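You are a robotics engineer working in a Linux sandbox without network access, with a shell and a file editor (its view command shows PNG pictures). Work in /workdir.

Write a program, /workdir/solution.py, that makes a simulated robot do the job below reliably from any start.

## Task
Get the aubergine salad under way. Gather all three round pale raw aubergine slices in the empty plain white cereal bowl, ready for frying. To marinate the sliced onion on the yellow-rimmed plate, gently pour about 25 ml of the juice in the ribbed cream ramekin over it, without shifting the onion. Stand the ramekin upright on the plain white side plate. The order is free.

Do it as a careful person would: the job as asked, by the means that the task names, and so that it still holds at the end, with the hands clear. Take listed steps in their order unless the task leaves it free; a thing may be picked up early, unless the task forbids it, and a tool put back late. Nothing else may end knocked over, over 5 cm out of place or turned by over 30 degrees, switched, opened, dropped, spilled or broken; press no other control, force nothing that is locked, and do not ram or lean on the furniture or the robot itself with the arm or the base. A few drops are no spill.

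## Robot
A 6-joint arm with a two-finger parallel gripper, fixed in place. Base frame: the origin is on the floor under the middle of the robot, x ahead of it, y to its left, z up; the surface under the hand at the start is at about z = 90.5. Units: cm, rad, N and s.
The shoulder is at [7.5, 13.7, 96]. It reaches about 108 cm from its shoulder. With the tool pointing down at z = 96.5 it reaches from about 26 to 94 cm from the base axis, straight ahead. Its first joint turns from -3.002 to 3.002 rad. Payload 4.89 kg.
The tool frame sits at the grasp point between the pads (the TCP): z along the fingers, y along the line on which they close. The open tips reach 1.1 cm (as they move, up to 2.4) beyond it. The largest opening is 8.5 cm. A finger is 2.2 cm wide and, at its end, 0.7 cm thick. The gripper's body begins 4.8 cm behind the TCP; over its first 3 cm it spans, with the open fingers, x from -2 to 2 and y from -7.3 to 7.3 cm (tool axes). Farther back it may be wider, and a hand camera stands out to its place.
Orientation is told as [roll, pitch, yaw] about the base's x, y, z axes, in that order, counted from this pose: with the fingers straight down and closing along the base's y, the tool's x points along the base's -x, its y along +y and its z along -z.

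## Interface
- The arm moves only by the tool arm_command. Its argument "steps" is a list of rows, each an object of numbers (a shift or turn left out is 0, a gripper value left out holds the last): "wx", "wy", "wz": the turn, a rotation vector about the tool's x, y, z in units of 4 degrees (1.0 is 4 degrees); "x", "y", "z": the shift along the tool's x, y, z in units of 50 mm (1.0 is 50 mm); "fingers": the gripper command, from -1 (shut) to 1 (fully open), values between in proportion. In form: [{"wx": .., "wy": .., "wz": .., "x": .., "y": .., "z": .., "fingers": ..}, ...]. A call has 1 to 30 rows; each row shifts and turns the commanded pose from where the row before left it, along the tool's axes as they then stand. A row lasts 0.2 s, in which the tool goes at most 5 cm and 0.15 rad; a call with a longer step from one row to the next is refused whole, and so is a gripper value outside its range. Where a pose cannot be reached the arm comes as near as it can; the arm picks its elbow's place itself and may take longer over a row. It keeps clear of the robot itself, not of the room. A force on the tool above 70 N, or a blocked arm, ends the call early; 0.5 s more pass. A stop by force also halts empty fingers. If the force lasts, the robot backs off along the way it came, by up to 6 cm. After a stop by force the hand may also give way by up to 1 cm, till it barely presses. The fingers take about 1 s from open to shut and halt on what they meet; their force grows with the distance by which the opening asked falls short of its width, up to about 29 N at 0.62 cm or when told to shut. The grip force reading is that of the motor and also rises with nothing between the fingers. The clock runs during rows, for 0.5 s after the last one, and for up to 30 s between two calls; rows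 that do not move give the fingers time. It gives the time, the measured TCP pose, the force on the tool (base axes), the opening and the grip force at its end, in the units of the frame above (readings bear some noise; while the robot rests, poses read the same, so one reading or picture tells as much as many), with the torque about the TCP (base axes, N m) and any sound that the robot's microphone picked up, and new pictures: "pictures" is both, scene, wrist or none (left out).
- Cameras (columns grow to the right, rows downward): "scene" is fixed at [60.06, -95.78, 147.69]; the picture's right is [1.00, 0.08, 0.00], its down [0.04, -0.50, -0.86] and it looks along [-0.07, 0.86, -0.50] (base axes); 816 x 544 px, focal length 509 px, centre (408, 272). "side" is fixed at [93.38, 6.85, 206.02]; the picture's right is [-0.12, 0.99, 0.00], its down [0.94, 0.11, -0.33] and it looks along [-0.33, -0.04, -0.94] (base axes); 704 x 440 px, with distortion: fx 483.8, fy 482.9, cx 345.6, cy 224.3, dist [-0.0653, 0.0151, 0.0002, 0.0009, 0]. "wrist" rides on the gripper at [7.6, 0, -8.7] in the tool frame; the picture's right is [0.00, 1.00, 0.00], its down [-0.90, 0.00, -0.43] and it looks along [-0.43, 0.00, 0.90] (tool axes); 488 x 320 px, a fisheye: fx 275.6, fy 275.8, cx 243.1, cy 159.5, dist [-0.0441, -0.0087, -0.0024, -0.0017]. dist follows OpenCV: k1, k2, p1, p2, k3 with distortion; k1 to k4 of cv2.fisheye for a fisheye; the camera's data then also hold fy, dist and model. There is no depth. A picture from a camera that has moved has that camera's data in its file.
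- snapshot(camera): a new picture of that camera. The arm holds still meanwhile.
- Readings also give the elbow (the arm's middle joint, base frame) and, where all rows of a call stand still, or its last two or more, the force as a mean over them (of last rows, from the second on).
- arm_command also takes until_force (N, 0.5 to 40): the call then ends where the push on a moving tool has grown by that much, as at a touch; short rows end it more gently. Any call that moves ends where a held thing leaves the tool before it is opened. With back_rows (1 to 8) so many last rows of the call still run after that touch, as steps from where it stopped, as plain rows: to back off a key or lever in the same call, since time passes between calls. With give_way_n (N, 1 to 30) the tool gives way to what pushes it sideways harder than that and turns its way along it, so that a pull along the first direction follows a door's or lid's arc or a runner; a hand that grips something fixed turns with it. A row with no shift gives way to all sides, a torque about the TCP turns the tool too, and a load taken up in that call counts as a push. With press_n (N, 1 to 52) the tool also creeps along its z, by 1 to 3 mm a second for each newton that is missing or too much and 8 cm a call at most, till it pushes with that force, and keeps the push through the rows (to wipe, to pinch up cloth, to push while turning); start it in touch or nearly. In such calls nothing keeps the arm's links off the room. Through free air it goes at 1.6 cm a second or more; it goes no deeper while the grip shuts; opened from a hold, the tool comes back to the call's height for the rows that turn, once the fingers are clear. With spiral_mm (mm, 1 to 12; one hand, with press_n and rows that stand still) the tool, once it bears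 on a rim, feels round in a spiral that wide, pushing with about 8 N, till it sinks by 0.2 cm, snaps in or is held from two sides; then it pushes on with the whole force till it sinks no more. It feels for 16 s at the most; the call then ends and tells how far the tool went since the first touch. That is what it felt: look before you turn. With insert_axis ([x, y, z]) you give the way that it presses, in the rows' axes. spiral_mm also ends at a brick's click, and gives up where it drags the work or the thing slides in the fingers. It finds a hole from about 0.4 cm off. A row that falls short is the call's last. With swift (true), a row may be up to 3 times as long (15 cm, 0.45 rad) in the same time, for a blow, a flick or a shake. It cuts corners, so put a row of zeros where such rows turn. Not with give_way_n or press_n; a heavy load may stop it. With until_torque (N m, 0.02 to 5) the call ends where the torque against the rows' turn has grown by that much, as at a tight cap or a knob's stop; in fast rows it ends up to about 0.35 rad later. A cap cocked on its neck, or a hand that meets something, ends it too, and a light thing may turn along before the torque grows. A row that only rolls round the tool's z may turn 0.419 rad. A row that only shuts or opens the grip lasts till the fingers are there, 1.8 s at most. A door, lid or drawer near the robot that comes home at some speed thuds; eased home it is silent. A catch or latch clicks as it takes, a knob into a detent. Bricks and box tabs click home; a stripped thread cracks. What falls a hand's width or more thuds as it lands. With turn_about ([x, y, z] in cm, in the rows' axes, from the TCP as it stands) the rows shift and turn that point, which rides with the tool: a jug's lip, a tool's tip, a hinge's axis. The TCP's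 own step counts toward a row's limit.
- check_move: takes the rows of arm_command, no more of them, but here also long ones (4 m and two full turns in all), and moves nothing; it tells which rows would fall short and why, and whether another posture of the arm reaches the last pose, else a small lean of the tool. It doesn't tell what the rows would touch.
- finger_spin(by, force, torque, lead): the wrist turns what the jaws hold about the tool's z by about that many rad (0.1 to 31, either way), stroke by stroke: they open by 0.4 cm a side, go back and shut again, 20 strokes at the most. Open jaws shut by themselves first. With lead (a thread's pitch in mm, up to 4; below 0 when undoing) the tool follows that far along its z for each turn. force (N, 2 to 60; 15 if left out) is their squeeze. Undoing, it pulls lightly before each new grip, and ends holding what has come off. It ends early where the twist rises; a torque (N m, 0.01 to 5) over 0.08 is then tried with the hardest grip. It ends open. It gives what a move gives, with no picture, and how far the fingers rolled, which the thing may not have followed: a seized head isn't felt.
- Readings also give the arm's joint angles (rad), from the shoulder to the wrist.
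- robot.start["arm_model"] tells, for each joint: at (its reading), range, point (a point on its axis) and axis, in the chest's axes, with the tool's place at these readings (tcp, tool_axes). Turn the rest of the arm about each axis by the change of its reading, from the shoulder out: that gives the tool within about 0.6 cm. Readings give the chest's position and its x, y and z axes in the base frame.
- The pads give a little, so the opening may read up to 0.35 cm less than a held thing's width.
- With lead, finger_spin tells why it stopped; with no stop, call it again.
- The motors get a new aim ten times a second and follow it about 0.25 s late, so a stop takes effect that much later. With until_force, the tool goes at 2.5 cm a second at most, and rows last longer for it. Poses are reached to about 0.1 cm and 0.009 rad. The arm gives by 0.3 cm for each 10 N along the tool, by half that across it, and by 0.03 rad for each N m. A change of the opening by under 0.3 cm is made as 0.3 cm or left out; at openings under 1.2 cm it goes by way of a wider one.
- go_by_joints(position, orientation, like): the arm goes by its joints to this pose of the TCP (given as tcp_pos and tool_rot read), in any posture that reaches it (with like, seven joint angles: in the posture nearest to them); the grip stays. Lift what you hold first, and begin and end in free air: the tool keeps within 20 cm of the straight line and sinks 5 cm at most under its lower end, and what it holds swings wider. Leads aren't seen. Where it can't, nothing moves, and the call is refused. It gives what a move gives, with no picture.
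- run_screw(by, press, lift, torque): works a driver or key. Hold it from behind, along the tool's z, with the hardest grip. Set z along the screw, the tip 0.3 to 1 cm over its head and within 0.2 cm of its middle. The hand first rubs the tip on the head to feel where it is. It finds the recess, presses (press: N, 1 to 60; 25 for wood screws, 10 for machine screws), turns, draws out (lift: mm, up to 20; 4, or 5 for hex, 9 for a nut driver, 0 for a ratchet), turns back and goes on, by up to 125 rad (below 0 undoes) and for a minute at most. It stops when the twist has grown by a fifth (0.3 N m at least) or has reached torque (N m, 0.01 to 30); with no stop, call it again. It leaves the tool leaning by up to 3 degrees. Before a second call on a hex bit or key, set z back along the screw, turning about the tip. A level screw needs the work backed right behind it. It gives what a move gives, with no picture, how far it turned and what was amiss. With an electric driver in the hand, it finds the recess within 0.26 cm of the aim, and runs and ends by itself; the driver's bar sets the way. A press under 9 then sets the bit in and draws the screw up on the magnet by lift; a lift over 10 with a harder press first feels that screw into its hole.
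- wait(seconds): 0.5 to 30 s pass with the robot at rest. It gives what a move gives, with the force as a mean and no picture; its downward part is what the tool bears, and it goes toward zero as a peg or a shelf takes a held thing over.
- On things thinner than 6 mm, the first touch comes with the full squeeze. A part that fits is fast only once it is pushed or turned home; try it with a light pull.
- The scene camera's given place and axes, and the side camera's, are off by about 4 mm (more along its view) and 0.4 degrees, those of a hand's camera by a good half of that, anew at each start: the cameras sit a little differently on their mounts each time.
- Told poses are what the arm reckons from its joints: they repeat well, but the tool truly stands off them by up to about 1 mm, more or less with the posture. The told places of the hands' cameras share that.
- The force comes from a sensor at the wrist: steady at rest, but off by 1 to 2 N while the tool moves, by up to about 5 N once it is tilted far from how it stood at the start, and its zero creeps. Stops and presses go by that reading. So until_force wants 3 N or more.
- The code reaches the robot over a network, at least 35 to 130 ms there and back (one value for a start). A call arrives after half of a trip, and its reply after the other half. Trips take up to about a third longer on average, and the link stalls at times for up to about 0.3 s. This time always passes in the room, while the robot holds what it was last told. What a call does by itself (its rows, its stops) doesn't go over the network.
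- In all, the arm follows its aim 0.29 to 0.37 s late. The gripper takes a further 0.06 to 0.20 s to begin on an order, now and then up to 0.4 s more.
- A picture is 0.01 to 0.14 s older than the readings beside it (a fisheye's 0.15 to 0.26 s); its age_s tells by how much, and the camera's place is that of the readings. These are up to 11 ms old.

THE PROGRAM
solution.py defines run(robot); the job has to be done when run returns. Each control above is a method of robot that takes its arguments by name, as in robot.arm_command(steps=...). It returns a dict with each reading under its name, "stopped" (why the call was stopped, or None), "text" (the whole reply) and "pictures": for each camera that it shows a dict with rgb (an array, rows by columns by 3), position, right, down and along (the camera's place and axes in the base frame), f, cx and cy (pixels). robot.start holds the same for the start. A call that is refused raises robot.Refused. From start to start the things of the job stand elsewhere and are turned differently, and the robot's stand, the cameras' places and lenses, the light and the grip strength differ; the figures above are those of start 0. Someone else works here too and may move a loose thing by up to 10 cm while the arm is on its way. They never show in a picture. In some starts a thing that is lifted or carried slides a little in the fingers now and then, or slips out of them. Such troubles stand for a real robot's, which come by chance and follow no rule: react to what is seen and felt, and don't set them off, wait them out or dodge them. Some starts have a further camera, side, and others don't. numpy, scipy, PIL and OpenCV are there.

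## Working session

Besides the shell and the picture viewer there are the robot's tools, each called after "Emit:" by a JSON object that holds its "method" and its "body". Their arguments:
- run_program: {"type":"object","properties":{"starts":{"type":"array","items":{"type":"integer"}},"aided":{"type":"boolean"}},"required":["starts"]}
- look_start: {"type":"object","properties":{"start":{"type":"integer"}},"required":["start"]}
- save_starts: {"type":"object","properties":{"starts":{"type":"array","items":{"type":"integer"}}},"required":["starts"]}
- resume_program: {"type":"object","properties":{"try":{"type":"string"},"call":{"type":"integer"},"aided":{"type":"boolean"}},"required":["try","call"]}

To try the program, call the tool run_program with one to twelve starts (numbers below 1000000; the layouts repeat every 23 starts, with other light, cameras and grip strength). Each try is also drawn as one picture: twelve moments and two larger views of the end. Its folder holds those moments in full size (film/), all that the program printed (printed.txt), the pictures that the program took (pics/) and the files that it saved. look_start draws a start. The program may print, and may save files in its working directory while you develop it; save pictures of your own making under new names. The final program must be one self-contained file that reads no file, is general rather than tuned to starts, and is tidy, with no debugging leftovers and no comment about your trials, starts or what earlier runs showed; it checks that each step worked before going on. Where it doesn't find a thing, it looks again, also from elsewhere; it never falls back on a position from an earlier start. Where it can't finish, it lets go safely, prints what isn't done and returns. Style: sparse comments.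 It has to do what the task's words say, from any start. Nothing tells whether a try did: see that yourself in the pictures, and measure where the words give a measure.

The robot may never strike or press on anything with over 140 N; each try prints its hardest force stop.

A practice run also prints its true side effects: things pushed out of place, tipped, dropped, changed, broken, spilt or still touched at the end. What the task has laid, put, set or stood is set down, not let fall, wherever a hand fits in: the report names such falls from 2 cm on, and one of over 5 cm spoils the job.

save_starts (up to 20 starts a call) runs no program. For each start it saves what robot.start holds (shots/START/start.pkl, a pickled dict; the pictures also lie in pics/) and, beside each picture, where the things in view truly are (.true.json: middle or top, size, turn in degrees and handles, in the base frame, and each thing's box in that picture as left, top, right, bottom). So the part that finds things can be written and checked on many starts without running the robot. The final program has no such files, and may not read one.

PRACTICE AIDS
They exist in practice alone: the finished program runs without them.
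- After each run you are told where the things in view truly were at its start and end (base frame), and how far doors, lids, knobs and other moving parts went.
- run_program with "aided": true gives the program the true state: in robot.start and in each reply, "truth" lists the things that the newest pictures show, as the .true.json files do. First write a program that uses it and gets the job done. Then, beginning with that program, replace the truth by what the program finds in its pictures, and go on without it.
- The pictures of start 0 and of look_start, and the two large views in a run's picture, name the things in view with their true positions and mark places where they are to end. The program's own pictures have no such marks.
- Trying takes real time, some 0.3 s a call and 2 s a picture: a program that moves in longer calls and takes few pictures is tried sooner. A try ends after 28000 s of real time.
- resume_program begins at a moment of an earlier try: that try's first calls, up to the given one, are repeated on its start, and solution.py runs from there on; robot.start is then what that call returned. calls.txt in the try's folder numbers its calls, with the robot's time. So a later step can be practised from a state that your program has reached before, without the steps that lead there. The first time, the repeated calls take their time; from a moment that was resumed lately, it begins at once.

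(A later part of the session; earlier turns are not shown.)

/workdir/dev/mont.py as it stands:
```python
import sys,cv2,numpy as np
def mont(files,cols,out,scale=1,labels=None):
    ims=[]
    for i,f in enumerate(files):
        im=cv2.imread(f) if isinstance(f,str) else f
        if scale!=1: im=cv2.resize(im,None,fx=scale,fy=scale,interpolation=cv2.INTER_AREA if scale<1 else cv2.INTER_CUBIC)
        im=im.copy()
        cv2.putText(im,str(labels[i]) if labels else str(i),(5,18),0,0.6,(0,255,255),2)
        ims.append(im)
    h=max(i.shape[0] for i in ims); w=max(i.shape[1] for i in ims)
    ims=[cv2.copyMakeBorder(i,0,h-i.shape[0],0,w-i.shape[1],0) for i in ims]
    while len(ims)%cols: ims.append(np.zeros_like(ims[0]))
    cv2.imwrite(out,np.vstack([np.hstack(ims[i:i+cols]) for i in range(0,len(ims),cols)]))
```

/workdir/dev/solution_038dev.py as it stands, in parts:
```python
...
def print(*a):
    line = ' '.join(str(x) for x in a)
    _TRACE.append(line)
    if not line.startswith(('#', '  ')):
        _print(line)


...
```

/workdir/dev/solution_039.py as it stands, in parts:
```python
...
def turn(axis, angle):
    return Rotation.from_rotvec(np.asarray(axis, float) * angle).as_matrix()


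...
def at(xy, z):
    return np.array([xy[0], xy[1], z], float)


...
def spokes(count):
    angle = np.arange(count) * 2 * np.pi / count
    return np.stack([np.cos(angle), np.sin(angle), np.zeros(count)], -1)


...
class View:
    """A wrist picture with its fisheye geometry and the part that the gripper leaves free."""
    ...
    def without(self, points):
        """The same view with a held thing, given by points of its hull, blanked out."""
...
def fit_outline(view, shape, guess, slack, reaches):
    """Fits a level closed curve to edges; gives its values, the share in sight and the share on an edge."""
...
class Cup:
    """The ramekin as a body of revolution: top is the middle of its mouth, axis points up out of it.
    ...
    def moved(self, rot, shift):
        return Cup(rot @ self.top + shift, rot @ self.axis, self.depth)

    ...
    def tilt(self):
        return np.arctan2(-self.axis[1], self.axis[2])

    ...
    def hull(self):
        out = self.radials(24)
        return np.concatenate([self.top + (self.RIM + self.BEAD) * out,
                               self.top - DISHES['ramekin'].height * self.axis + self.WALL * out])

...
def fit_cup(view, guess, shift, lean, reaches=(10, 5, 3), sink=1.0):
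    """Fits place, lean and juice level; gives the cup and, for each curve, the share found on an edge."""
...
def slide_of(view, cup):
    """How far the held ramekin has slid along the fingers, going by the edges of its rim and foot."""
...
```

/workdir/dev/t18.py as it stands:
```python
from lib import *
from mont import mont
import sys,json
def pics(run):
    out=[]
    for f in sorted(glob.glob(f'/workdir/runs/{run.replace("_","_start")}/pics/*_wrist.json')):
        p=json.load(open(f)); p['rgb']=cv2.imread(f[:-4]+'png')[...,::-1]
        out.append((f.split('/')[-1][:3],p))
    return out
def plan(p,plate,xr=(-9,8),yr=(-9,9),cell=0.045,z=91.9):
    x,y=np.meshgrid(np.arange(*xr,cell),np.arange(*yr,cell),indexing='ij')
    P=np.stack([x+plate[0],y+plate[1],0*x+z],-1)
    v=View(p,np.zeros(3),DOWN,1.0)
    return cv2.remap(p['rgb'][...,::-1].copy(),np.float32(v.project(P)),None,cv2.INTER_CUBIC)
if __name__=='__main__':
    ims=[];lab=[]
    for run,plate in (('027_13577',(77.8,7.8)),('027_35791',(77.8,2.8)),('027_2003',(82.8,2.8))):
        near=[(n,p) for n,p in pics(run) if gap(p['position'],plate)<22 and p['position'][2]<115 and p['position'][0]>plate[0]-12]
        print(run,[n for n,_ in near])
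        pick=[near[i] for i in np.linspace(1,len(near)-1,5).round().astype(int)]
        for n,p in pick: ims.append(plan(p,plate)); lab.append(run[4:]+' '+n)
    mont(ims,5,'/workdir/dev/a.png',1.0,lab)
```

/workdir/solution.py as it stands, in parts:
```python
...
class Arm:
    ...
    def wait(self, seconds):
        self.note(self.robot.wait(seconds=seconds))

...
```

View /workdir/dev/a.png

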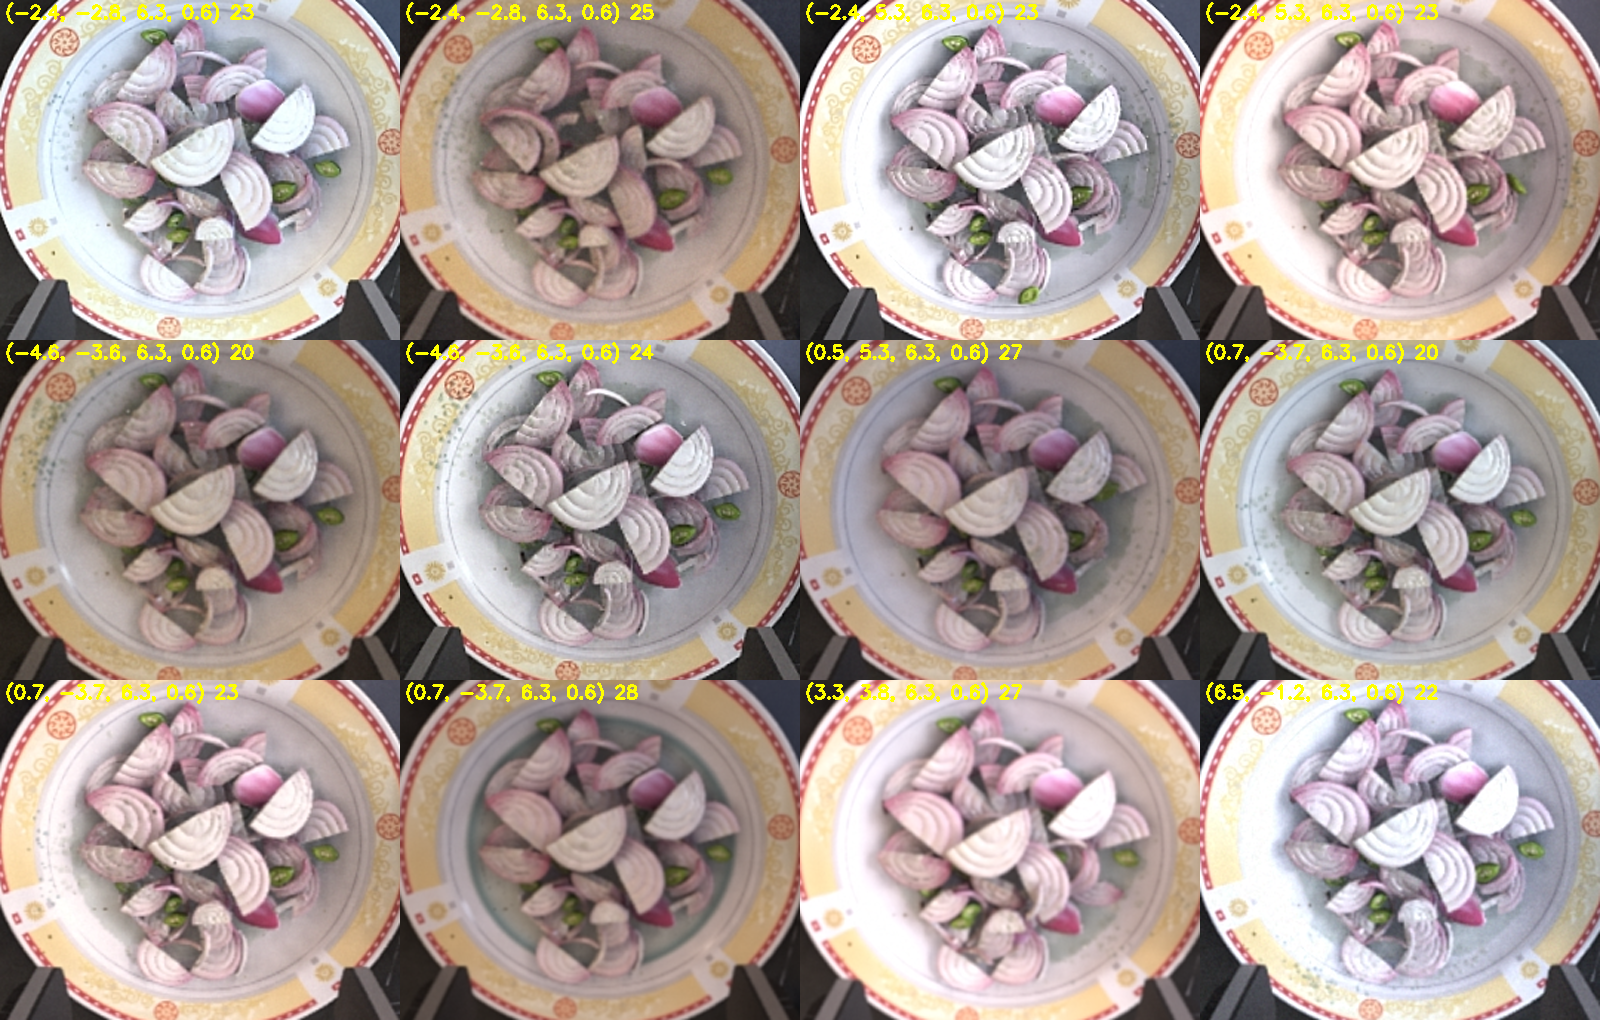

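```bash
cd /workdir/dev; cat lib.py | head -20; cat > t32.py <<'E'
from t18 import *
import solution_039 as S
import re
def rot_of(p):
    C=np.array([p['right'],p['down'],p['along']]).T
    T=np.array([[0,1,0],[-0.9026,0,-0.4305],[-0.4305,0,0.9026]]).T
    return C@T.T
for d in sorted(glob.glob('/workdir/runs/039_*')+glob.glob('/workdir/runs/038_*')+glob.glob('/workdir/runs/042_*')):
    run=d.split('/')[-1].replace('start','')
    P=pics(run)
    for i,(n,p) in enumerate(P):
        R=rot_of(p)
        if R[1,2]>0.25 and abs(R[0,2])<0.1: break
    else: continue
    def view(p):
        R=rot_of(p); return S.View(p,np.array(p['position'])-R@S.EYE,R,0.6)
    v=view(p)
    for j in range(i-1,i-5,-1):
        m=view(P[j][1])
        if m.tcp[2]<98.5: break
    best=None
    for dz in (0.4,0.8,1.2):
        g=S.Cup([0,-4.15,dz],[0,-0.055,-1],2.4).moved(m.rot,m.tcp)
        cup,h=S.fit_cup(m,g,0.5,0.1)
        if best is None or h.sum()>best[1].sum(): best=cup,h
    cup=best[0].moved(m.rot.T,-m.rot.T@m.tcp).moved(v.rot,v.tcp)
    sl=S.slide_of(v,cup)
    if sl>0.33: cup=cup.moved(np.eye(3),sl*v.rot[:,2])
    t=cup.tilt(); foot=cup.top-S.turn([1,0,0],t)@[0,4.0,4.46]
    w=v.without(cup.hull()); xy=foot[:2]-[0.7,-3.7]
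    rim=(11.6+0.04)*S.spokes(90)
    val,seen,sharp=S.fit_outline(w,lambda q:q+rim,S.at(xy,93.0),np.array([3,3,2.0]),(12,5,3))
    print(run,'tilt',round(np.degrees(t),1),'foot-plate',(foot-val+[0,0,93.0]).round(2),'slide',round(sl,2),'fit',round(seen,2),round(sharp,2),best[1].min().round(2))
E
python3 t32.py
```

```text
import pickle,glob,numpy as np
np.set_printoptions(linewidth=200, precision=2, suppress=True)
exec(''.join(open(f).read() for f in sorted(glob.glob('/workdir/src/*.py'))))
_cache={}
def log(run):
    if run not in _cache:
        _cache.clear(); _cache[run]=pickle.load(open(f'/workdir/runs/{run.replace("_","_start")}/log.pkl','rb'))
    return _cache[run]
def view_of(e):
    st=e['state']
    return View(e['pic'],np.array(st['tcp_pos']),Rotation.from_euler('xyz',st['tool_rot']).as_matrix()@DOWN,st['gripper_width'])
038_75 tilt 25.4 foot-plate [ 0.64 -3.78 93.95] slide 0.3 fit 0.59 1.0 0.83
038_76 tilt 26.5 foot-plate [ 0.68 -3.83 93.81] slide 0.05 fit 0.57 1.0 0.8
038_77 tilt 24.9 foot-plate [ 0.64 -3.7  93.89] slide 0.3 fit 0.58 1.0 0.97
038_78 tilt 30.1 foot-plate [ 0.67 -3.81 93.94] slide 0.1 fit 0.58 1.0 0.95
038_79 tilt 27.5 foot-plate [ 0.68 -3.79 93.86] slide 0.1 fit 0.57 1.0 0.95
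038_80 tilt 23.1 foot-plate [ 0.7  -3.75 94.1 ] slide 0.2 fit 0.6 1.0 0.8
038_81 tilt 30.2 foot-plate [ 0.82 -3.77 93.92] slide 0.05 fit 0.58 1.0 0.86
038_82 tilt 24.2 foot-plate [ 0.72 -3.59 93.97] slide 0.1 fit 0.58 1.0 0.67
038_83 tilt 26.3 foot-plate [ 0.68 -3.74 93.8 ] slide 0.1 fit 0.59 1.0 0.84
038_84 tilt 24.1 foot-plate [ 0.69 -3.75 93.98] slide 0.05 fit 0.57 1.0 0.88
038_85 tilt 27.0 foot-plate [ 0.78 -3.79 93.89] slide 0.05 fit 0.57 1.0 0.83
038_86 tilt 23.9 foot-plate [ 0.7  -3.72 94.  ] slide 0.1 fit 0.6 0.96 0.86
039_14202 tilt 29.3 foot-plate [ 0.78 -3.79 93.95] slide 0.1 fit 0.58 1.0 0.84
039_170808 tilt 24.4 foot-plate [ 0.68 -3.88 94.05] slide 0.2 fit 0.57 1.0 0.95
039_25303 tilt 24.2 foot-plate [ 0.69 -3.74 94.  ] slide 0.05 fit 0.57 1.0 0.9
039_281909 tilt 26.8 foot-plate [ 0.73 -3.88 94.05] slide 0.05 fit 0.57 1.0 0.77
039_3101 tilt 25.4 foot-plate [ 0.65 -3.78 94.03] slide 0.15 fit 0.58 0.98 0.75
039_36404 tilt 26.3 foot-plate [ 0.67 -3.84 94.  ] slide 0.15 fit 0.57 1.0 0.95
039_393010 tilt 27.9 foot-plate [ 0.77 -3.77 93.91] slide 0.05 fit 0.58 1.0 0.95
039_47505 tilt 28.8 foot-plate [ 0.75 -3.84 93.88] slide 0.05 fit 0.59 1.0 0.79
039_504111 tilt 24.1 foot-plate [ 0.64 -3.68 93.99] slide 0.05 fit 0.59 1.0 0.89
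039_58606 tilt 24.4 foot-plate [ 0.66 -3.77 93.91] slide 0.85 fit 0.6 1.0 0.81
039_615212 tilt 29.6 foot-plate [ 0.72 -3.81 93.93] slide 0.05 fit 0.58 1.0 0.94
039_69707 tilt 23.4 foot-plate [ 0.79 -3.77 94.13] slide 0.15 fit 0.59 0.98 0.77
042_13577 tilt 23.1 foot-plate [ 0.68 -3.75 94.  ] slide 0.05 fit 0.58 0.98 0.88
042_14202 tilt 29.2 foot-plate [ 0.63 -3.78 94.  ] slide 0.05 fit 0.58 1.0 0.88
042_2003 tilt 26.1 foot-plate [ 0.69 -3.79 93.88] slide 0.6 fit 0.59 0.98 0.95
042_3101 tilt 24.9 foot-plate [ 0.75 -3.79 93.99] slide 0.1 fit 0.57 1.0 0.8
042_35791 tilt 23.2 foot-plate [ 0.72 -3.78 94.12] slide 0.05 fit 0.56 1.0 0.97
042_69707 tilt 23.4 foot-plate [ 0.75 -3.81 94.15] slide 0.2 fit 0.58 1.0 0.74
```

```bash
cd /workdir; cat > dev/x17.py <<'E'


def _run(robot):
    robot.snapshot(camera='wrist')
    robot.snapshot(camera='scene')
    robot.wait(seconds=1.0)
    robot.snapshot(camera='wrist')
    robot.snapshot(camera='scene')
E
cat src/*.py dev/hook.py dev/x17.py > solution.py
```

```text
(no output)
```

Emit:
{"method": "resume_program", "body": {"try": "039_start3101", "call": 138}}

```text
start 3101: the program ran to its end; ended at 216 s after 5 calls; force stops 0; side effects: ramekin tipped; ramekin is still touched; picture: runs/044_start3101/film.png
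truly, at the start (base frame, cm): raw aubergine slice middle [59.8, 11.9, 90.8], turned 7.0 degrees; cereal bowl middle [53.2, 42.7, 93.9], turned 79.0 degrees; raw aubergine slice middle [62.2, 22.1, 90.8], turned -174.0 degrees; raw aubergine slice middle [38.9, 40.8, 90.8], turned 0.0 degrees; ramekin middle [45.2, 11.5, 92.8], turned 90.0 degrees; yellow-rimmed plate middle [77.8, 7.8, 91.8], turned -90.0 degrees; side plate middle [49.6, -26.6, 91.5], turned 104.0 degrees; green chilli slice middle [70.8, 5.3, 91.7], turned -109.0 degrees; onion heart middle [72.2, 5.1, 92.0], turned -48.0 degrees; inner onion layer middle [72.5, 5.1, 92.0], turned -48.0 degrees; middle onion layer middle [72.7, 5.1, 91.9], turned -48.0 degrees; outer onion layer middle [73.0, 5.2, 91.9], turned -48.0 degrees; outer onion layer middle [73.6, 2.9, 91.5], turned 126.0 degrees; outer onion layer middle [73.1, 8.9, 92.0], turned 100.0 degrees
truly, at the end (base frame, cm): raw aubergine slice middle [53.3, 42.6, 92.7], turned 5.0 degrees; cereal bowl middle [53.2, 42.7, 93.9], turned 79.0 degrees; raw aubergine slice middle [53.3, 42.6, 92.1], turned -177.0 degrees; raw aubergine slice middle [53.2, 42.6, 91.6], turned -2.0 degrees; ramekin middle [78.6, 5.8, 98.1], turned 87.0 degrees; yellow-rimmed plate middle [77.8, 7.8, 91.8], turned -90.0 degrees; side plate middle [49.6, -26.6, 91.5], turned 104.0 degrees; outer onion layer middle [76.8, 7.4, 92.9], turned -65.0 degrees; middle onion layer middle [76.5, 7.4, 92.9], turned -65.0 degrees; inner onion layer middle [76.3, 7.5, 92.9], turned -65.0 degrees; middle onion layer middle [78.3, 9.6, 92.6], turned 19.0 degrees; outer onion layer middle [78.3, 9.9, 92.6], turned 19.0 degrees; outer onion layer middle [79.5, 7.5, 92.0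], turned -146.0 degrees; onion heart middle [81.5, 7.9, 92.2], turned -5.0 degrees; outer onion layer middle [76.3, 6.9, 91.8], turned 112.0 degrees; middle onion layer middle [81.7, 8.3, 92.2], turned -5.0 degrees
truly, parts that move: top drawer slides from 0 (shut) to 475 (open) mm: 0 at the start, 0 to 0 on the way, 0 at the end
```

```bash
cd /workdir/dev; python3 - <<'E'
import cv2,glob,numpy as np,json,pickle
from mont import mont
L=pickle.load(open('/workdir/runs/044_start3101/log.pkl','rb'))
ims=[];lab=[]
for e in L:
    p=e['pic']; im=p['rgb'][...,::-1]
    if e['cam']=='scene':
        d=np.subtract((78,5,93.5),p['position']); u=int(p['cx']+p['f']*(d@p['right'])/(d@p['along'])); v=int(p['cy']+p['f']*(d@p['down'])/(d@p['along']))
        im=im[v-50:v+40,u-68:u+68]
    ims.append(cv2.resize(im,(732,480),interpolation=cv2.INTER_CUBIC)); lab.append(e['cam']+str(e['state']['time_s']))
mont(ims,2,'/workdir/dev/a.png',1.0,lab)
E
```

```text
(no output)
```

View /workdir/dev/a.png

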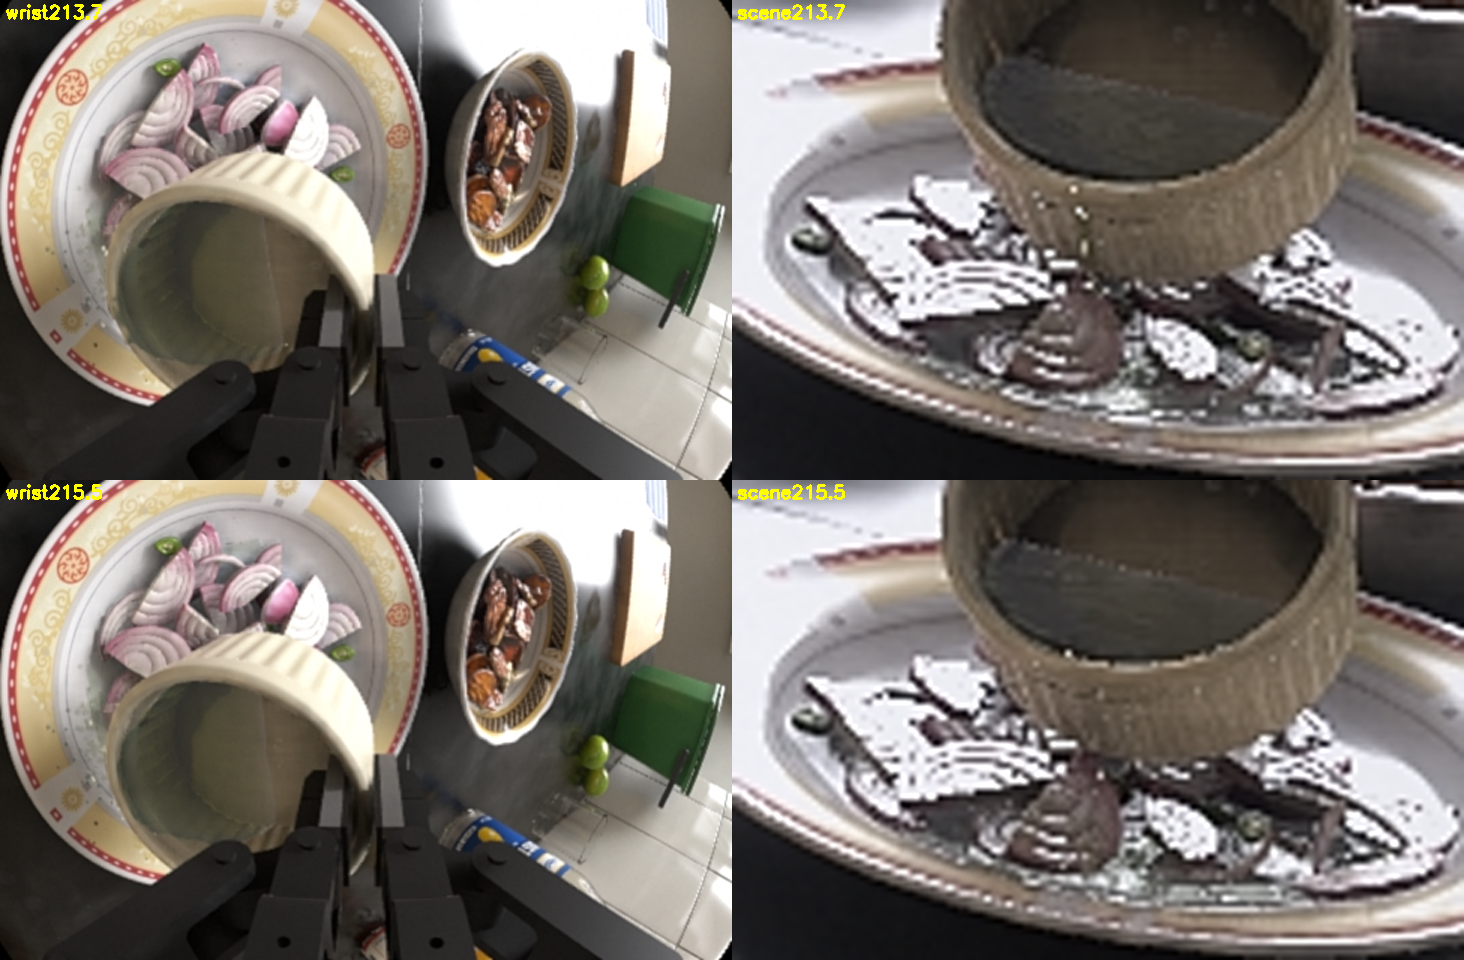

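```bash
cd /workdir; cat src/f_job.py
```

```text
# ---------------------------------------------------------------- the job

LOOKOUTS = [(54, -25, 127), (54, 8, 127), (70, 20, 123), (54, 40, 127)]
MORE_LOOKOUTS = [(45, 52, 118), (42, 22, 116), (42, -5, 116), (45, -40, 118), (68, -18, 118), (72, 6, 118),
                 (66, 32, 118)]
OVER_DISHES = COUNTER + DISHES['bowl'].height + 1.3
CUP_HEIGHT = DISHES['ramekin'].height
PLATE_FLOOR, BOWL_FLOOR = COUNTER + 0.5, COUNTER + 0.7
PINCH_OPENING = 2.4
DRIP_SPOT = np.array([0.7, -3.7])


class Cook:
    def __init__(self, robot):
        self.arm = Arm(robot)
        self.dishes, self.slices, self.misses = {}, [], []
        self.held = self.home = None
        self.gathered = self.lost_over_bowl = 0
        self.cup = self.first_hold = None
        self.poured_ml = self.tilt_error = 0.0
        self.ml_before_pour = None

    # ------------------------------------------------------------ getting about

    def look(self):
        """A view without the held thing in it."""
        view = self.arm.look()
        if self.held == 'ramekin':
            self.follow_slide(view)
            return view.without(self.held_cup().hull())
        if self.held == 'slice':
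            return view.without(view.tcp + view.rot[:, 2] * (tip_reach(self.arm.opening) - 0.5) + 2.8 * spokes(16))
        return view

    def travel(self, tcp, rot, opening=None):
        """Up, across above the tallest dish, and down."""
        arm = self.arm
        hang, step = {None: (4.0, 4.8), 'slice': (2.4, 3.0), 'ramekin': (5.3, 2.4)}[self.held]
        if gap(tcp, arm.tcp) > 2.5:
            height = OVER_DISHES + hang
            if arm.tcp[2] < height - 0.5:
                arm.move(at(arm.tcp, height), step=step / 2)
            if tcp[2] < height - 0.5:
                arm.move(at(tcp, height), rot, step, opening)
        arm.move(tcp, rot, step / 2 if gap(tcp, arm.tcp) < 2.5 else step, opening)

    def survey(self, enough, near=None, at_least=1):
        """Looks over the counter, first round about near, until enough() holds."""
        spots = LOOKOUTS[::-1 if self.arm.tcp[1] > LOOKOUTS[1][1] else 1] + MORE_LOOKOUTS
        if near is not None:
            spots.insert(0, at(unit(near) * np.clip(np.hypot(*near) - 3, 40, 78), 115))
        quality, sightings = {}, []
        for count, spot in enumerate(spots, 1):
            if self.held == 'ramekin':
                self.travel(np.array(spot, float), self.cup_pose(UP, 0.0)[1])
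            else:
                self.travel(np.array(spot, float), turn([0, 1, 0], 0.15) @ DOWN, None if self.held else OPEN)
            view = self.look()
            for kind in DISHES:
                found = find_dish(view, kind)
                if found and found[1] > quality.get(kind, 0):
                    self.dishes[kind], quality[kind] = found
            sightings += [(gap(seen.xy, view.eye), seen) for seen in self.slices_in(view)]
            self.slices = []
            for distance, seen in sorted(sightings, key=lambda sighting: sighting[0]):
                in_dish = any(gap(seen.xy, xy) < DISHES[kind].radius - 1 for kind, xy in self.dishes.items())
                known = any(gap(seen.xy, other.xy) < 3.5 for other in self.slices)
                if distance < 50 and np.hypot(*seen.xy) < REACH and not in_dish and not known:
                    self.slices.append(seen)
            print('  survey', self.dishes, [s.xy for s in self.slices])  # DEV
            if count >= at_least and enough():
                return True
        return False

    def spot(self, view, kind):
        """Takes that dish's place from a close view; tells how far it is from where it was believed to be."""
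        before = self.dishes[kind]
        if kind == 'ramekin':
            cup = find_cup(view, before)
            found = cup and [cup.top[:2]]
        else:
            found = find_dish(view, kind, before)
        print('  spot', kind, before, found)  # DEV
        if not found:
            return np.inf
        self.dishes[kind] = found[0]
        return gap(found[0], before)

    def place_of(self, kind, lost=False):
        near = self.dishes.pop(kind) if lost else None
        if kind not in self.dishes and not self.survey(lambda: kind in self.dishes, near):
            raise Unfinished(f'the {kind} is nowhere to be seen')
        return self.dishes[kind]

    def hover(self, kind, pose, opening=None):
        """Goes to pose(middle of that dish) and follows the dish until a look from there, or two from afar, agree."""
        lost, place = False, None
        for _ in range(6):
            before, place = place, self.place_of(kind, lost)
            unmoved = lost and gap(place, before) < 0.8
            self.travel(*pose(place), opening)
            off = self.spot(self.look(), kind)
            lost = off == np.inf
            if off < 1.2 or (lost and unmoved):
                return
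        raise Unfinished(f'the {kind} cannot be made out')

    def roomy_rot(self, points, liked, aim, leans=(0.0,)):
        """The hand's turn, near the liked yaw and leaning least, that keeps points(turn) off the things round aim."""
        things = [(xy, *DISHES[kind]) for kind, xy in self.dishes.items()]
        things += [(other.xy, SLICE_AXES[0] / 2, SLICE_THICKNESS) for other in self.slices]
        things = [thing for thing in things if gap(thing[0], aim) > 3]
        in_range = np.clip(np.arctan2(aim[1], aim[0]) - 0.25 + np.linspace(-2.7, 2.7, 63), -3.1, 3.1)
        yaws, leans = (grid.ravel() for grid in np.meshgrid(np.r_[np.arctan(np.tan(liked)), in_range], leans))
        rots = [turn(UP, yaw) @ DOWN @ turn([0, -1, 0], lean) for yaw, lean in zip(yaws, leans)]
        gaps = np.array([room(points(rot), things) for rot in rots])
        cost = 0.6 * abs(np.sin(yaws - liked)) + 0.01 * abs(yaws) + 0.3 * (abs(yaws) > 1.6) + 10 * leans
        best = np.argmax(3 * np.minimum(gaps, 0.5) + np.minimum(gaps, 1.4) - cost)
        print('  roomy', round(yaws[best], 2), leans[best], round(gaps[best], 2))  # DEV
        if gaps[best] < -0.2:
            raise Retry('there is no room for the fingers')
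        return rots[best]

    def back_off(self):
        """Rises with empty fingers, opened no wider than is needed to leave what lies between them."""
        arm = self.arm
        self.held = self.cup = arm.still_holds = None
        if arm.tcp[2] < OVER_DISHES + 3:
            arm.grip(np.clip(arm.opening + 0.5, PINCH_OPENING, OPEN))
            arm.move(arm.tcp + arm.rot[:, 2] / arm.rot[2, 2] * (OVER_DISHES + 5 - arm.tcp[2]), step=2.0)

    # ------------------------------------------------------------ slices

    def slices_in(self, view, area=None):
        for kind, xy in self.dishes.items():
            radius, height = DISHES[kind]
            view = view.without(np.concatenate([at(xy, COUNTER + height) + radius * spokes(24),
                                                at(xy, COUNTER) + radius / 2 * spokes(12)]))
        return find_slices(view, area)

    def misses_at(self, seen):
        return sum(gap(seen.xy, xy) < 2 for xy in self.misses)

    def all_slices_known(self):
        return self.gathered + sum(self.misses_at(seen) < 2 for seen in self.slices) >= SLICE_COUNT

    def slice_grip(self, target):
        """Across the slice's narrow side if there is room and a line of sight, and another way after a miss."""
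        def needs(rot):
            tcp = over_slice(target, rot, 2.2)
            sight = np.linspace(at(target.xy, COUNTER + 1) + rot[:, 0], tcp + rot @ EYE, 20)
            return np.concatenate([hand_points(tcp, rot, 6.0), sight])

        liked = target.yaw + (0.0, 0.0, 0.4, -0.4, 1.57)[self.misses_at(target) % 5]
        rot = self.roomy_rot(needs, liked, target.xy, (0.0, 0.07, 0.14, 0.21, 0.28))
        return rot, width_across(target, rot) + 1.5

    def refind(self, view, target, reach):
        found = self.slices_in(view, around(target.xy, reach))
        if not found:
            raise Retry('it is not where it was')
        return min(found, key=lambda seen: gap(seen.xy, target.xy))

    def close_lightly(self, width):
        """The flesh dents easily and the fingers make no small steps, so each tighter grip starts from wide open."""
        felt = 0.0
        for asked in np.arange(width - 0.09, SLICE_AXES[1] - 0.55, -0.035):
            self.arm.grip(asked)
            before, felt = felt, self.arm.mean_squeeze()
            if felt > 0.8 or (felt > 0.5 and before > 0.35):
                return
            self.arm.grip(asked + 1.5)
        raise Retry('the fingers closed on nothing')

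    def take_slice(self, target):
        arm = self.arm
        for _ in range(4):
            rot, opening = self.slice_grip(target)
            self.travel(over_slice(target, rot, 13.1), rot, opening)
            view, before = self.look(), target
            for kind in [kind for kind, xy in self.dishes.items() if gap(xy, target.xy) < DISHES[kind].radius + 12]:
                self.spot(view, kind)
            target = self.refind(view, target, 12)
            if gap(target.xy, before.xy) < 1.5:
                break
        self.slices = [other for other in self.slices if gap(other.xy, target.xy) > 3]
        rot, opening = self.slice_grip(target)
        arm.move(over_slice(target, rot, 10.6), rot, 3.0, opening)
        if arm.lower(over_slice(target, rot, tip_reach(opening) + 1.4), rot):
            raise Retry('something is in the way of the fingers')
        before, target = target, self.refind(self.look(), target, 3)
        print('  slice', target)  # DEV
        if gap(target.xy, before.xy) > 1.0:
            raise Retry('it is not between the fingers')
        width = width_across(target, rot)
        arm.move(over_slice(target, rot, tip_reach(opening) + 1.4), rot, 0.5)
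        if arm.lower(over_slice(target, rot, tip_reach(width) + 0.1), rot, 0.15, 4):
            raise Retry('the fingers met something')
        self.close_lightly(width)
        self.held, self.home = 'slice', arm.tcp.copy()
        for kind, xy in self.dishes.items():  # out from under any brim
            self.home[:2] += unit(target.xy - xy) * max(0.0, DISHES[kind].radius + 3.4 - gap(target.xy, xy))
        arm.still_holds = lambda: arm.squeeze > 0.25 or slice_in_fingers(arm.look())
        arm.move(self.home + 2 * UP, step=0.6)

    def lay_slice(self):
        arm = self.arm
        rot = turn(UP, np.clip(yaw_of(arm.rot), -1.6, 1.6)) @ DOWN
        pile = SLICE_THICKNESS * (self.gathered + self.lost_over_bowl)
        height = BOWL_FLOOR + pile + tip_reach(arm.opening) + 0.5
        for _ in range(4):
            self.hover('bowl', lambda xy: (at(xy, OVER_DISHES + 2.6), rot))
            middle = self.dishes['bowl']
            arm.move(at(middle, arm.tcp[2]), rot, 1.0)
            if not arm.lower(at(middle, height + 0.8), rot, force=4):
                arm.lower(at(middle, height), rot, 0.1, 3)
            if arm.tcp[2] < height + 1.5:
                break
            arm.move(at(arm.tcp, OVER_DISHES + 2.6), step=1.0)
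        else:
            raise Unfinished('the way into the bowl is blocked')
        arm.grip(arm.opening + 0.9)
        self.held, laid = None, arm.tcp - tip_reach(arm.opening) * UP
        arm.move(at(laid, OVER_DISHES + 5), step=2.0)
        view = self.look()
        bowl = self.place_of('bowl', lost=self.spot(view, 'bowl') == np.inf)
        print('  laid', laid, bowl)  # DEV
        if gap(laid, bowl) > 4 or not slice_lies_at(view, laid):
            self.lost_over_bowl += 1
            raise Retry('it does not show in the bowl')

    def gather_slices(self):
        for _ in range(5 * SLICE_COUNT):
            if not self.slices:
                self.survey(self.all_slices_known, at_least=len(LOOKOUTS))
            if not self.slices:
                break
            order = [(self.misses_at(seen), gap(seen.xy, self.arm.tcp)) for seen in self.slices]
            target = self.slices.pop(order.index(min(order)))
            try:
                self.take_slice(target)
                self.lay_slice()
                self.gathered += 1
            except Retry as why:
                print(f'A slice: {why}; looking again.')
                self.misses.append(target.xy)
                if self.held and 'bowl' in self.dishes and gap(self.arm.tcp, self.dishes['bowl']) < 12:
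                    self.lost_over_bowl += 1
                self.back_off()
                self.survey(self.all_slices_known, self.arm.tcp[:2])
        if self.slices or self.gathered + self.lost_over_bowl < SLICE_COUNT:
            raise Unfinished(f'{self.gathered} laid in, {len(self.slices)} seen on the counter')
        if self.gathered < SLICE_COUNT:
            print('A slice was lost over the bowl, and none is left on the counter.')

    # ------------------------------------------------------------ ramekin

    def held_cup(self):
        return self.cup.moved(self.arm.rot, self.arm.tcp)

    def keep_in_hand(self, cup):
        self.cup = cup.moved(self.arm.rot.T, -self.arm.rot.T @ self.arm.tcp)

    def hold(self):
        """How much of the ramekin's wall is between the fingers."""
        return tip_reach(self.arm.opening) - self.cup.top[2] - Cup.WALL * self.cup.axis[1]

    def follow_slide(self, view):
        slide = slide_of(view, self.held_cup())
        print('  slide', round(slide, 2), 'hold', round(self.hold(), 2))  # DEV
        if slide > 0.33:
            self.cup.top[2] += slide

    def cup_pose(self, top, tilt):
        """The tool's pose that has the held ramekin's mouth at top and tips it away from the fingers."""
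        axis = DOWN @ self.cup.axis
        rot = turn([1, 0, 0], tilt) @ turn(unit(np.cross(axis, UP)), np.arccos(np.clip(axis[2], -1, 1))) @ DOWN
        return top - rot @ self.cup.top, rot

    def take_ramekin(self):
        """Pinches the ramekin's wall, with the finger tips above the juice."""
        arm = self.arm

        def over_wall(xy, z):
            def needs(rot):
                return hand_points(at(xy, COUNTER + CUP_HEIGHT) + rot[:, 1] * Cup.WALL, rot, PINCH_OPENING)

            rot = self.roomy_rot(needs, 0.0, xy)
            return at(xy, z) + rot[:, 1] * Cup.WALL, rot

        self.hover('ramekin', lambda xy: over_wall(xy, OVER_DISHES + 4), PINCH_OPENING)
        xy = self.dishes['ramekin']
        on_plate = gap(xy, self.dishes.get('side plate', (0, 0))) < 6
        rim = (PLATE_FLOOR if on_plate else COUNTER) + CUP_HEIGHT
        above, rot = over_wall(xy, rim + tip_reach(PINCH_OPENING) + 0.8)
        arm.move(at(above, OVER_DISHES + 2.5), rot, 2.0)
        if arm.lower(above, rot):
            raise Retry('something is in the way of the fingers')
        cup = find_cup(self.look(), xy)
        if cup is None:
            raise Retry('it is not where it was')
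        print('  standing', cup.top, np.degrees(cup.axis)[:2], round(cup.depth, 3))  # DEV
        self.dishes['ramekin'] = cup.top[:2]
        wall = cup.top + rot[:, 1] * Cup.WALL
        if gap(wall, arm.tcp) > 1.2:
            raise Retry('it is not under the fingers')
        # The rim's known height tells how far the camera is off along the fingers.
        arm.eye_error = np.clip(arm.eye_error + cup.top[2] - rim, -0.9, 0.9)
        arm.move(at(wall, arm.tcp[2]), rot, 0.5)
        if arm.lower(at(wall, rim - np.clip(cup.depth - 0.35, 1.3, 2.5) + tip_reach(0.6)), rot, 0.3, 4):
            raise Retry('the fingers met something')
        arm.grip(0.0)
        if not 0.25 < arm.opening < 1.0:
            raise Retry('the fingers did not close on the wall')
        self.keep_in_hand(Cup(at(cup.top, rim), UP, cup.depth))
        self.cup.top[1] = -Cup.WALL
        self.held, self.home = 'ramekin', self.held_cup().top
        arm.still_holds = lambda: arm.opening > 0.2
        self.first_hold = self.hold()
        del self.dishes['ramekin']
        arm.move(arm.tcp + 1.8 * UP, step=0.4)

    def set_down(self, floor):
        """Lowers the ramekin, level, till it stands on a floor at that height, and lets go; False if blocked."""
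        arm = self.arm
        top = at(self.held_cup().top, floor + CUP_HEIGHT)
        if self.held_cup().top[2] > top[2] + 1.4:
            arm.lower(*self.cup_pose(top + 1.2 * UP, 0.0), 0.3, 4)
        for _ in range(3):
            if not arm.lower(*self.cup_pose(top - 1.0 * UP, 0.0), 0.09, 3.5):
                raise Unfinished('nothing bears the ramekin there')
            self.look()
            print('  touch', self.held_cup().top[2] - top[2])  # DEV
            if self.held_cup().top[2] < top[2] + 0.45:
                break
        else:
            arm.move(arm.tcp + 2 * UP, step=0.5)
            return False
        self.dishes['ramekin'] = self.held_cup().top[:2]
        arm.grip(PINCH_OPENING)
        self.held = self.cup = None
        arm.move(at(arm.tcp, OVER_DISHES + 4), step=1.0)
        return True

    def with_ramekin(self, step):
        for _ in range(8):
            try:
                if self.held != 'ramekin':
                    self.take_ramekin()
                return step()
            except Retry as why:
                print(f'The ramekin: {why}; looking again.')
                if self.held == 'ramekin':
                    self.dishes['ramekin'] = self.held_cup().top[:2]
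                self.back_off()
        raise Unfinished('the ramekin cannot be kept hold of')

    def measure_juice(self):
        """The juice in the held ramekin, read against the dark counter where it was picked up."""
        for height in (1.8, 3.0, 5.0):
            self.travel(*self.cup_pose(self.home + height * UP, 0.0))
            self.arm.wait(0.8)
            view = self.arm.look()
            self.follow_slide(view)
            known = self.held_cup()
            fits = [fit_cup(view, Cup(known.top, known.axis, known.depth + more), 0.5, 0.1) for more in (0.0, 0.5)]
            cup, hits = max(fits, key=lambda fit: fit[1].sum())
            print('  measure', view.rot.T @ (cup.top - view.tcp), np.degrees(view.rot.T @ cup.axis)[:2], round(cup.depth, 3), hits, juice_ml(cup.depth, cup.lean()))  # DEV
            if hits.min() > 0.5:
                self.keep_in_hand(cup)
                return juice_ml(cup.depth, cup.lean())
        raise Unfinished("the juice's level cannot be read")

    def pour_pose(self, plate, tilt):
        """The juice runs down the outer wall and leaves by the foot, which stays close over the heap's low side."""
        foot = at(plate + DRIP_SPOT, COUNTER + 3.3 + 1.5 * max(0.0, 1 - tilt / 0.45))
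        return self.cup_pose(foot + turn([1, 0, 0], tilt) @ [0.0, Cup.FOOT, Cup.FOOT_DEPTH], tilt)

    def tip(self, plate, tilt, degrees_a_row):
        now = self.held_cup().tilt()
        rows = 1 + int(abs(np.degrees(tilt - now)) / degrees_a_row)
        stopped = self.arm.follow([self.pour_pose(plate, t) for t in np.linspace(now, tilt, rows + 1)[1:]])
        if stopped:
            raise Unfinished(stopped)

    def pour(self, left_ml, amount):
        """One thin, unbroken stream, since a long trickle loosens the heap; gives the tilt, or None if held back."""
        begin, end = (brim_tilt(ml) + self.tilt_error for ml in (left_ml, left_ml - amount))
        self.hover('onion plate', lambda xy: self.pour_pose(xy, 0.0))
        plate, reached = self.dishes['onion plate'], None
        self.ml_before_pour = left_ml
        self.tip(plate, begin - 0.11, 2.0)
        self.spot(self.look(), 'onion plate')
        if self.hold() > 1.05 and gap(self.dishes['onion plate'], plate) < 2:
            self.tip(plate, end, 0.6)
            self.arm.wait(1.0)
            reached = self.held_cup().tilt()
        self.tip(plate, 0.0, 2.5)
        return reached

    def pour_portion(self):
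        """Pours a little short, reads the level, and tops up with the tilt corrected by what came out."""
        tilt = None
        for _ in range(10):
            left = self.measure_juice()
            if self.ml_before_pour is not None:
                self.poured_ml += self.ml_before_pour - left
                self.ml_before_pour = None
            if tilt is not None:
                self.tilt_error += np.clip(tilt - brim_tilt(left) - self.tilt_error, -0.08, 0.08)
                print('  poured', self.poured_ml, 'tilt', np.degrees(tilt), 'error', np.degrees(self.tilt_error))  # DEV
                tilt = None
            if self.hold() < self.first_hold - 0.45 and self.set_down(COUNTER):
                print('The ramekin slid in the fingers; taking it anew.')
                self.take_ramekin()
            elif self.poured_ml < PORTION - 3.5:
                tilt = self.pour(left, PORTION - 1.0 - self.poured_ml)
            else:
                break
        if abs(self.poured_ml - PORTION) > 0.25 * PORTION:
            raise Unfinished(f'{self.poured_ml:.0f} ml were poured')

    def stand_on_plate(self):
        for attempt in range(4):
            self.hover('side plate', lambda xy: self.cup_pose(at(xy, COUNTER + CUP_HEIGHT + 4.0), 0.0))
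            plate = self.dishes['side plate']
            self.arm.lower(*self.cup_pose(at(plate, PLATE_FLOOR + CUP_HEIGHT + 1.3), 0.0), 0.3, 4)
            off = self.spot(self.look(), 'side plate')
            if (off < 1.5 or (attempt and off == np.inf)) and self.set_down(PLATE_FLOOR):
                break
        else:
            raise Unfinished('the way down to the plate is blocked')
        view = self.look()
        cup = find_cup(view, self.dishes['ramekin'])
        if cup is None:
            raise Unfinished('it is not seen to stand upright there')
        self.spot(view.without(cup.hull()), 'side plate')
        print('  placed', cup.top, np.degrees(cup.lean()), self.dishes['side plate'])  # DEV
        if gap(cup.top, self.dishes['side plate']) > 3:
            raise Retry('it is off the middle of the plate')

    def let_go(self):
        """Puts back whatever is held and rises."""
        arm = self.arm
        try:
            if self.held == 'ramekin':
                top = self.held_cup().top
                arm.move(*self.cup_pose(at(top, max(top[2], OVER_DISHES + CUP_HEIGHT)), 0.0), 1.0)
                self.travel(*self.cup_pose(self.home + 2 * UP, 0.0))
                if not self.set_down(self.home[2] - CUP_HEIGHT):
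                    arm.lower(arm.tcp - 4 * UP, step=0.1, force=3.5)
            elif self.held == 'slice':
                self.travel(self.home + 2 * UP, arm.rot)
                arm.lower(self.home, step=0.2)
        except (Retry, Unfinished, arm.robot.Refused) as why:
            print(f'Putting it back failed: {why}.')
        self.back_off()


def run(robot):
    cook = Cook(robot)
    needed = {'ramekin', 'bowl', 'side plate', 'onion plate'}
    steps = [
        ('the counter is not looked over',
         lambda: cook.survey(lambda: needed <= set(cook.dishes) and cook.all_slices_known(), at_least=len(LOOKOUTS))),
        ('the slices are not all in the bowl', cook.gather_slices),
        ('the onion has not had its juice', lambda: cook.with_ramekin(cook.pour_portion)),
        ('the ramekin is not on the side plate', lambda: cook.with_ramekin(cook.stand_on_plate)),
        ('the hand is not drawn back', lambda: cook.travel(np.array(LOOKOUTS[0], float), DOWN, OPEN)),
    ]
    for lack, step in steps:
        try:
            step()
        except (Unfinished, robot.Refused) as why:
            print(f'Not done: {lack} ({why}).')
            cook.let_go()
    print(f'{cook.gathered} slices laid in the bowl, {cook.poured_ml:.1f} ml of juice poured.')
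```

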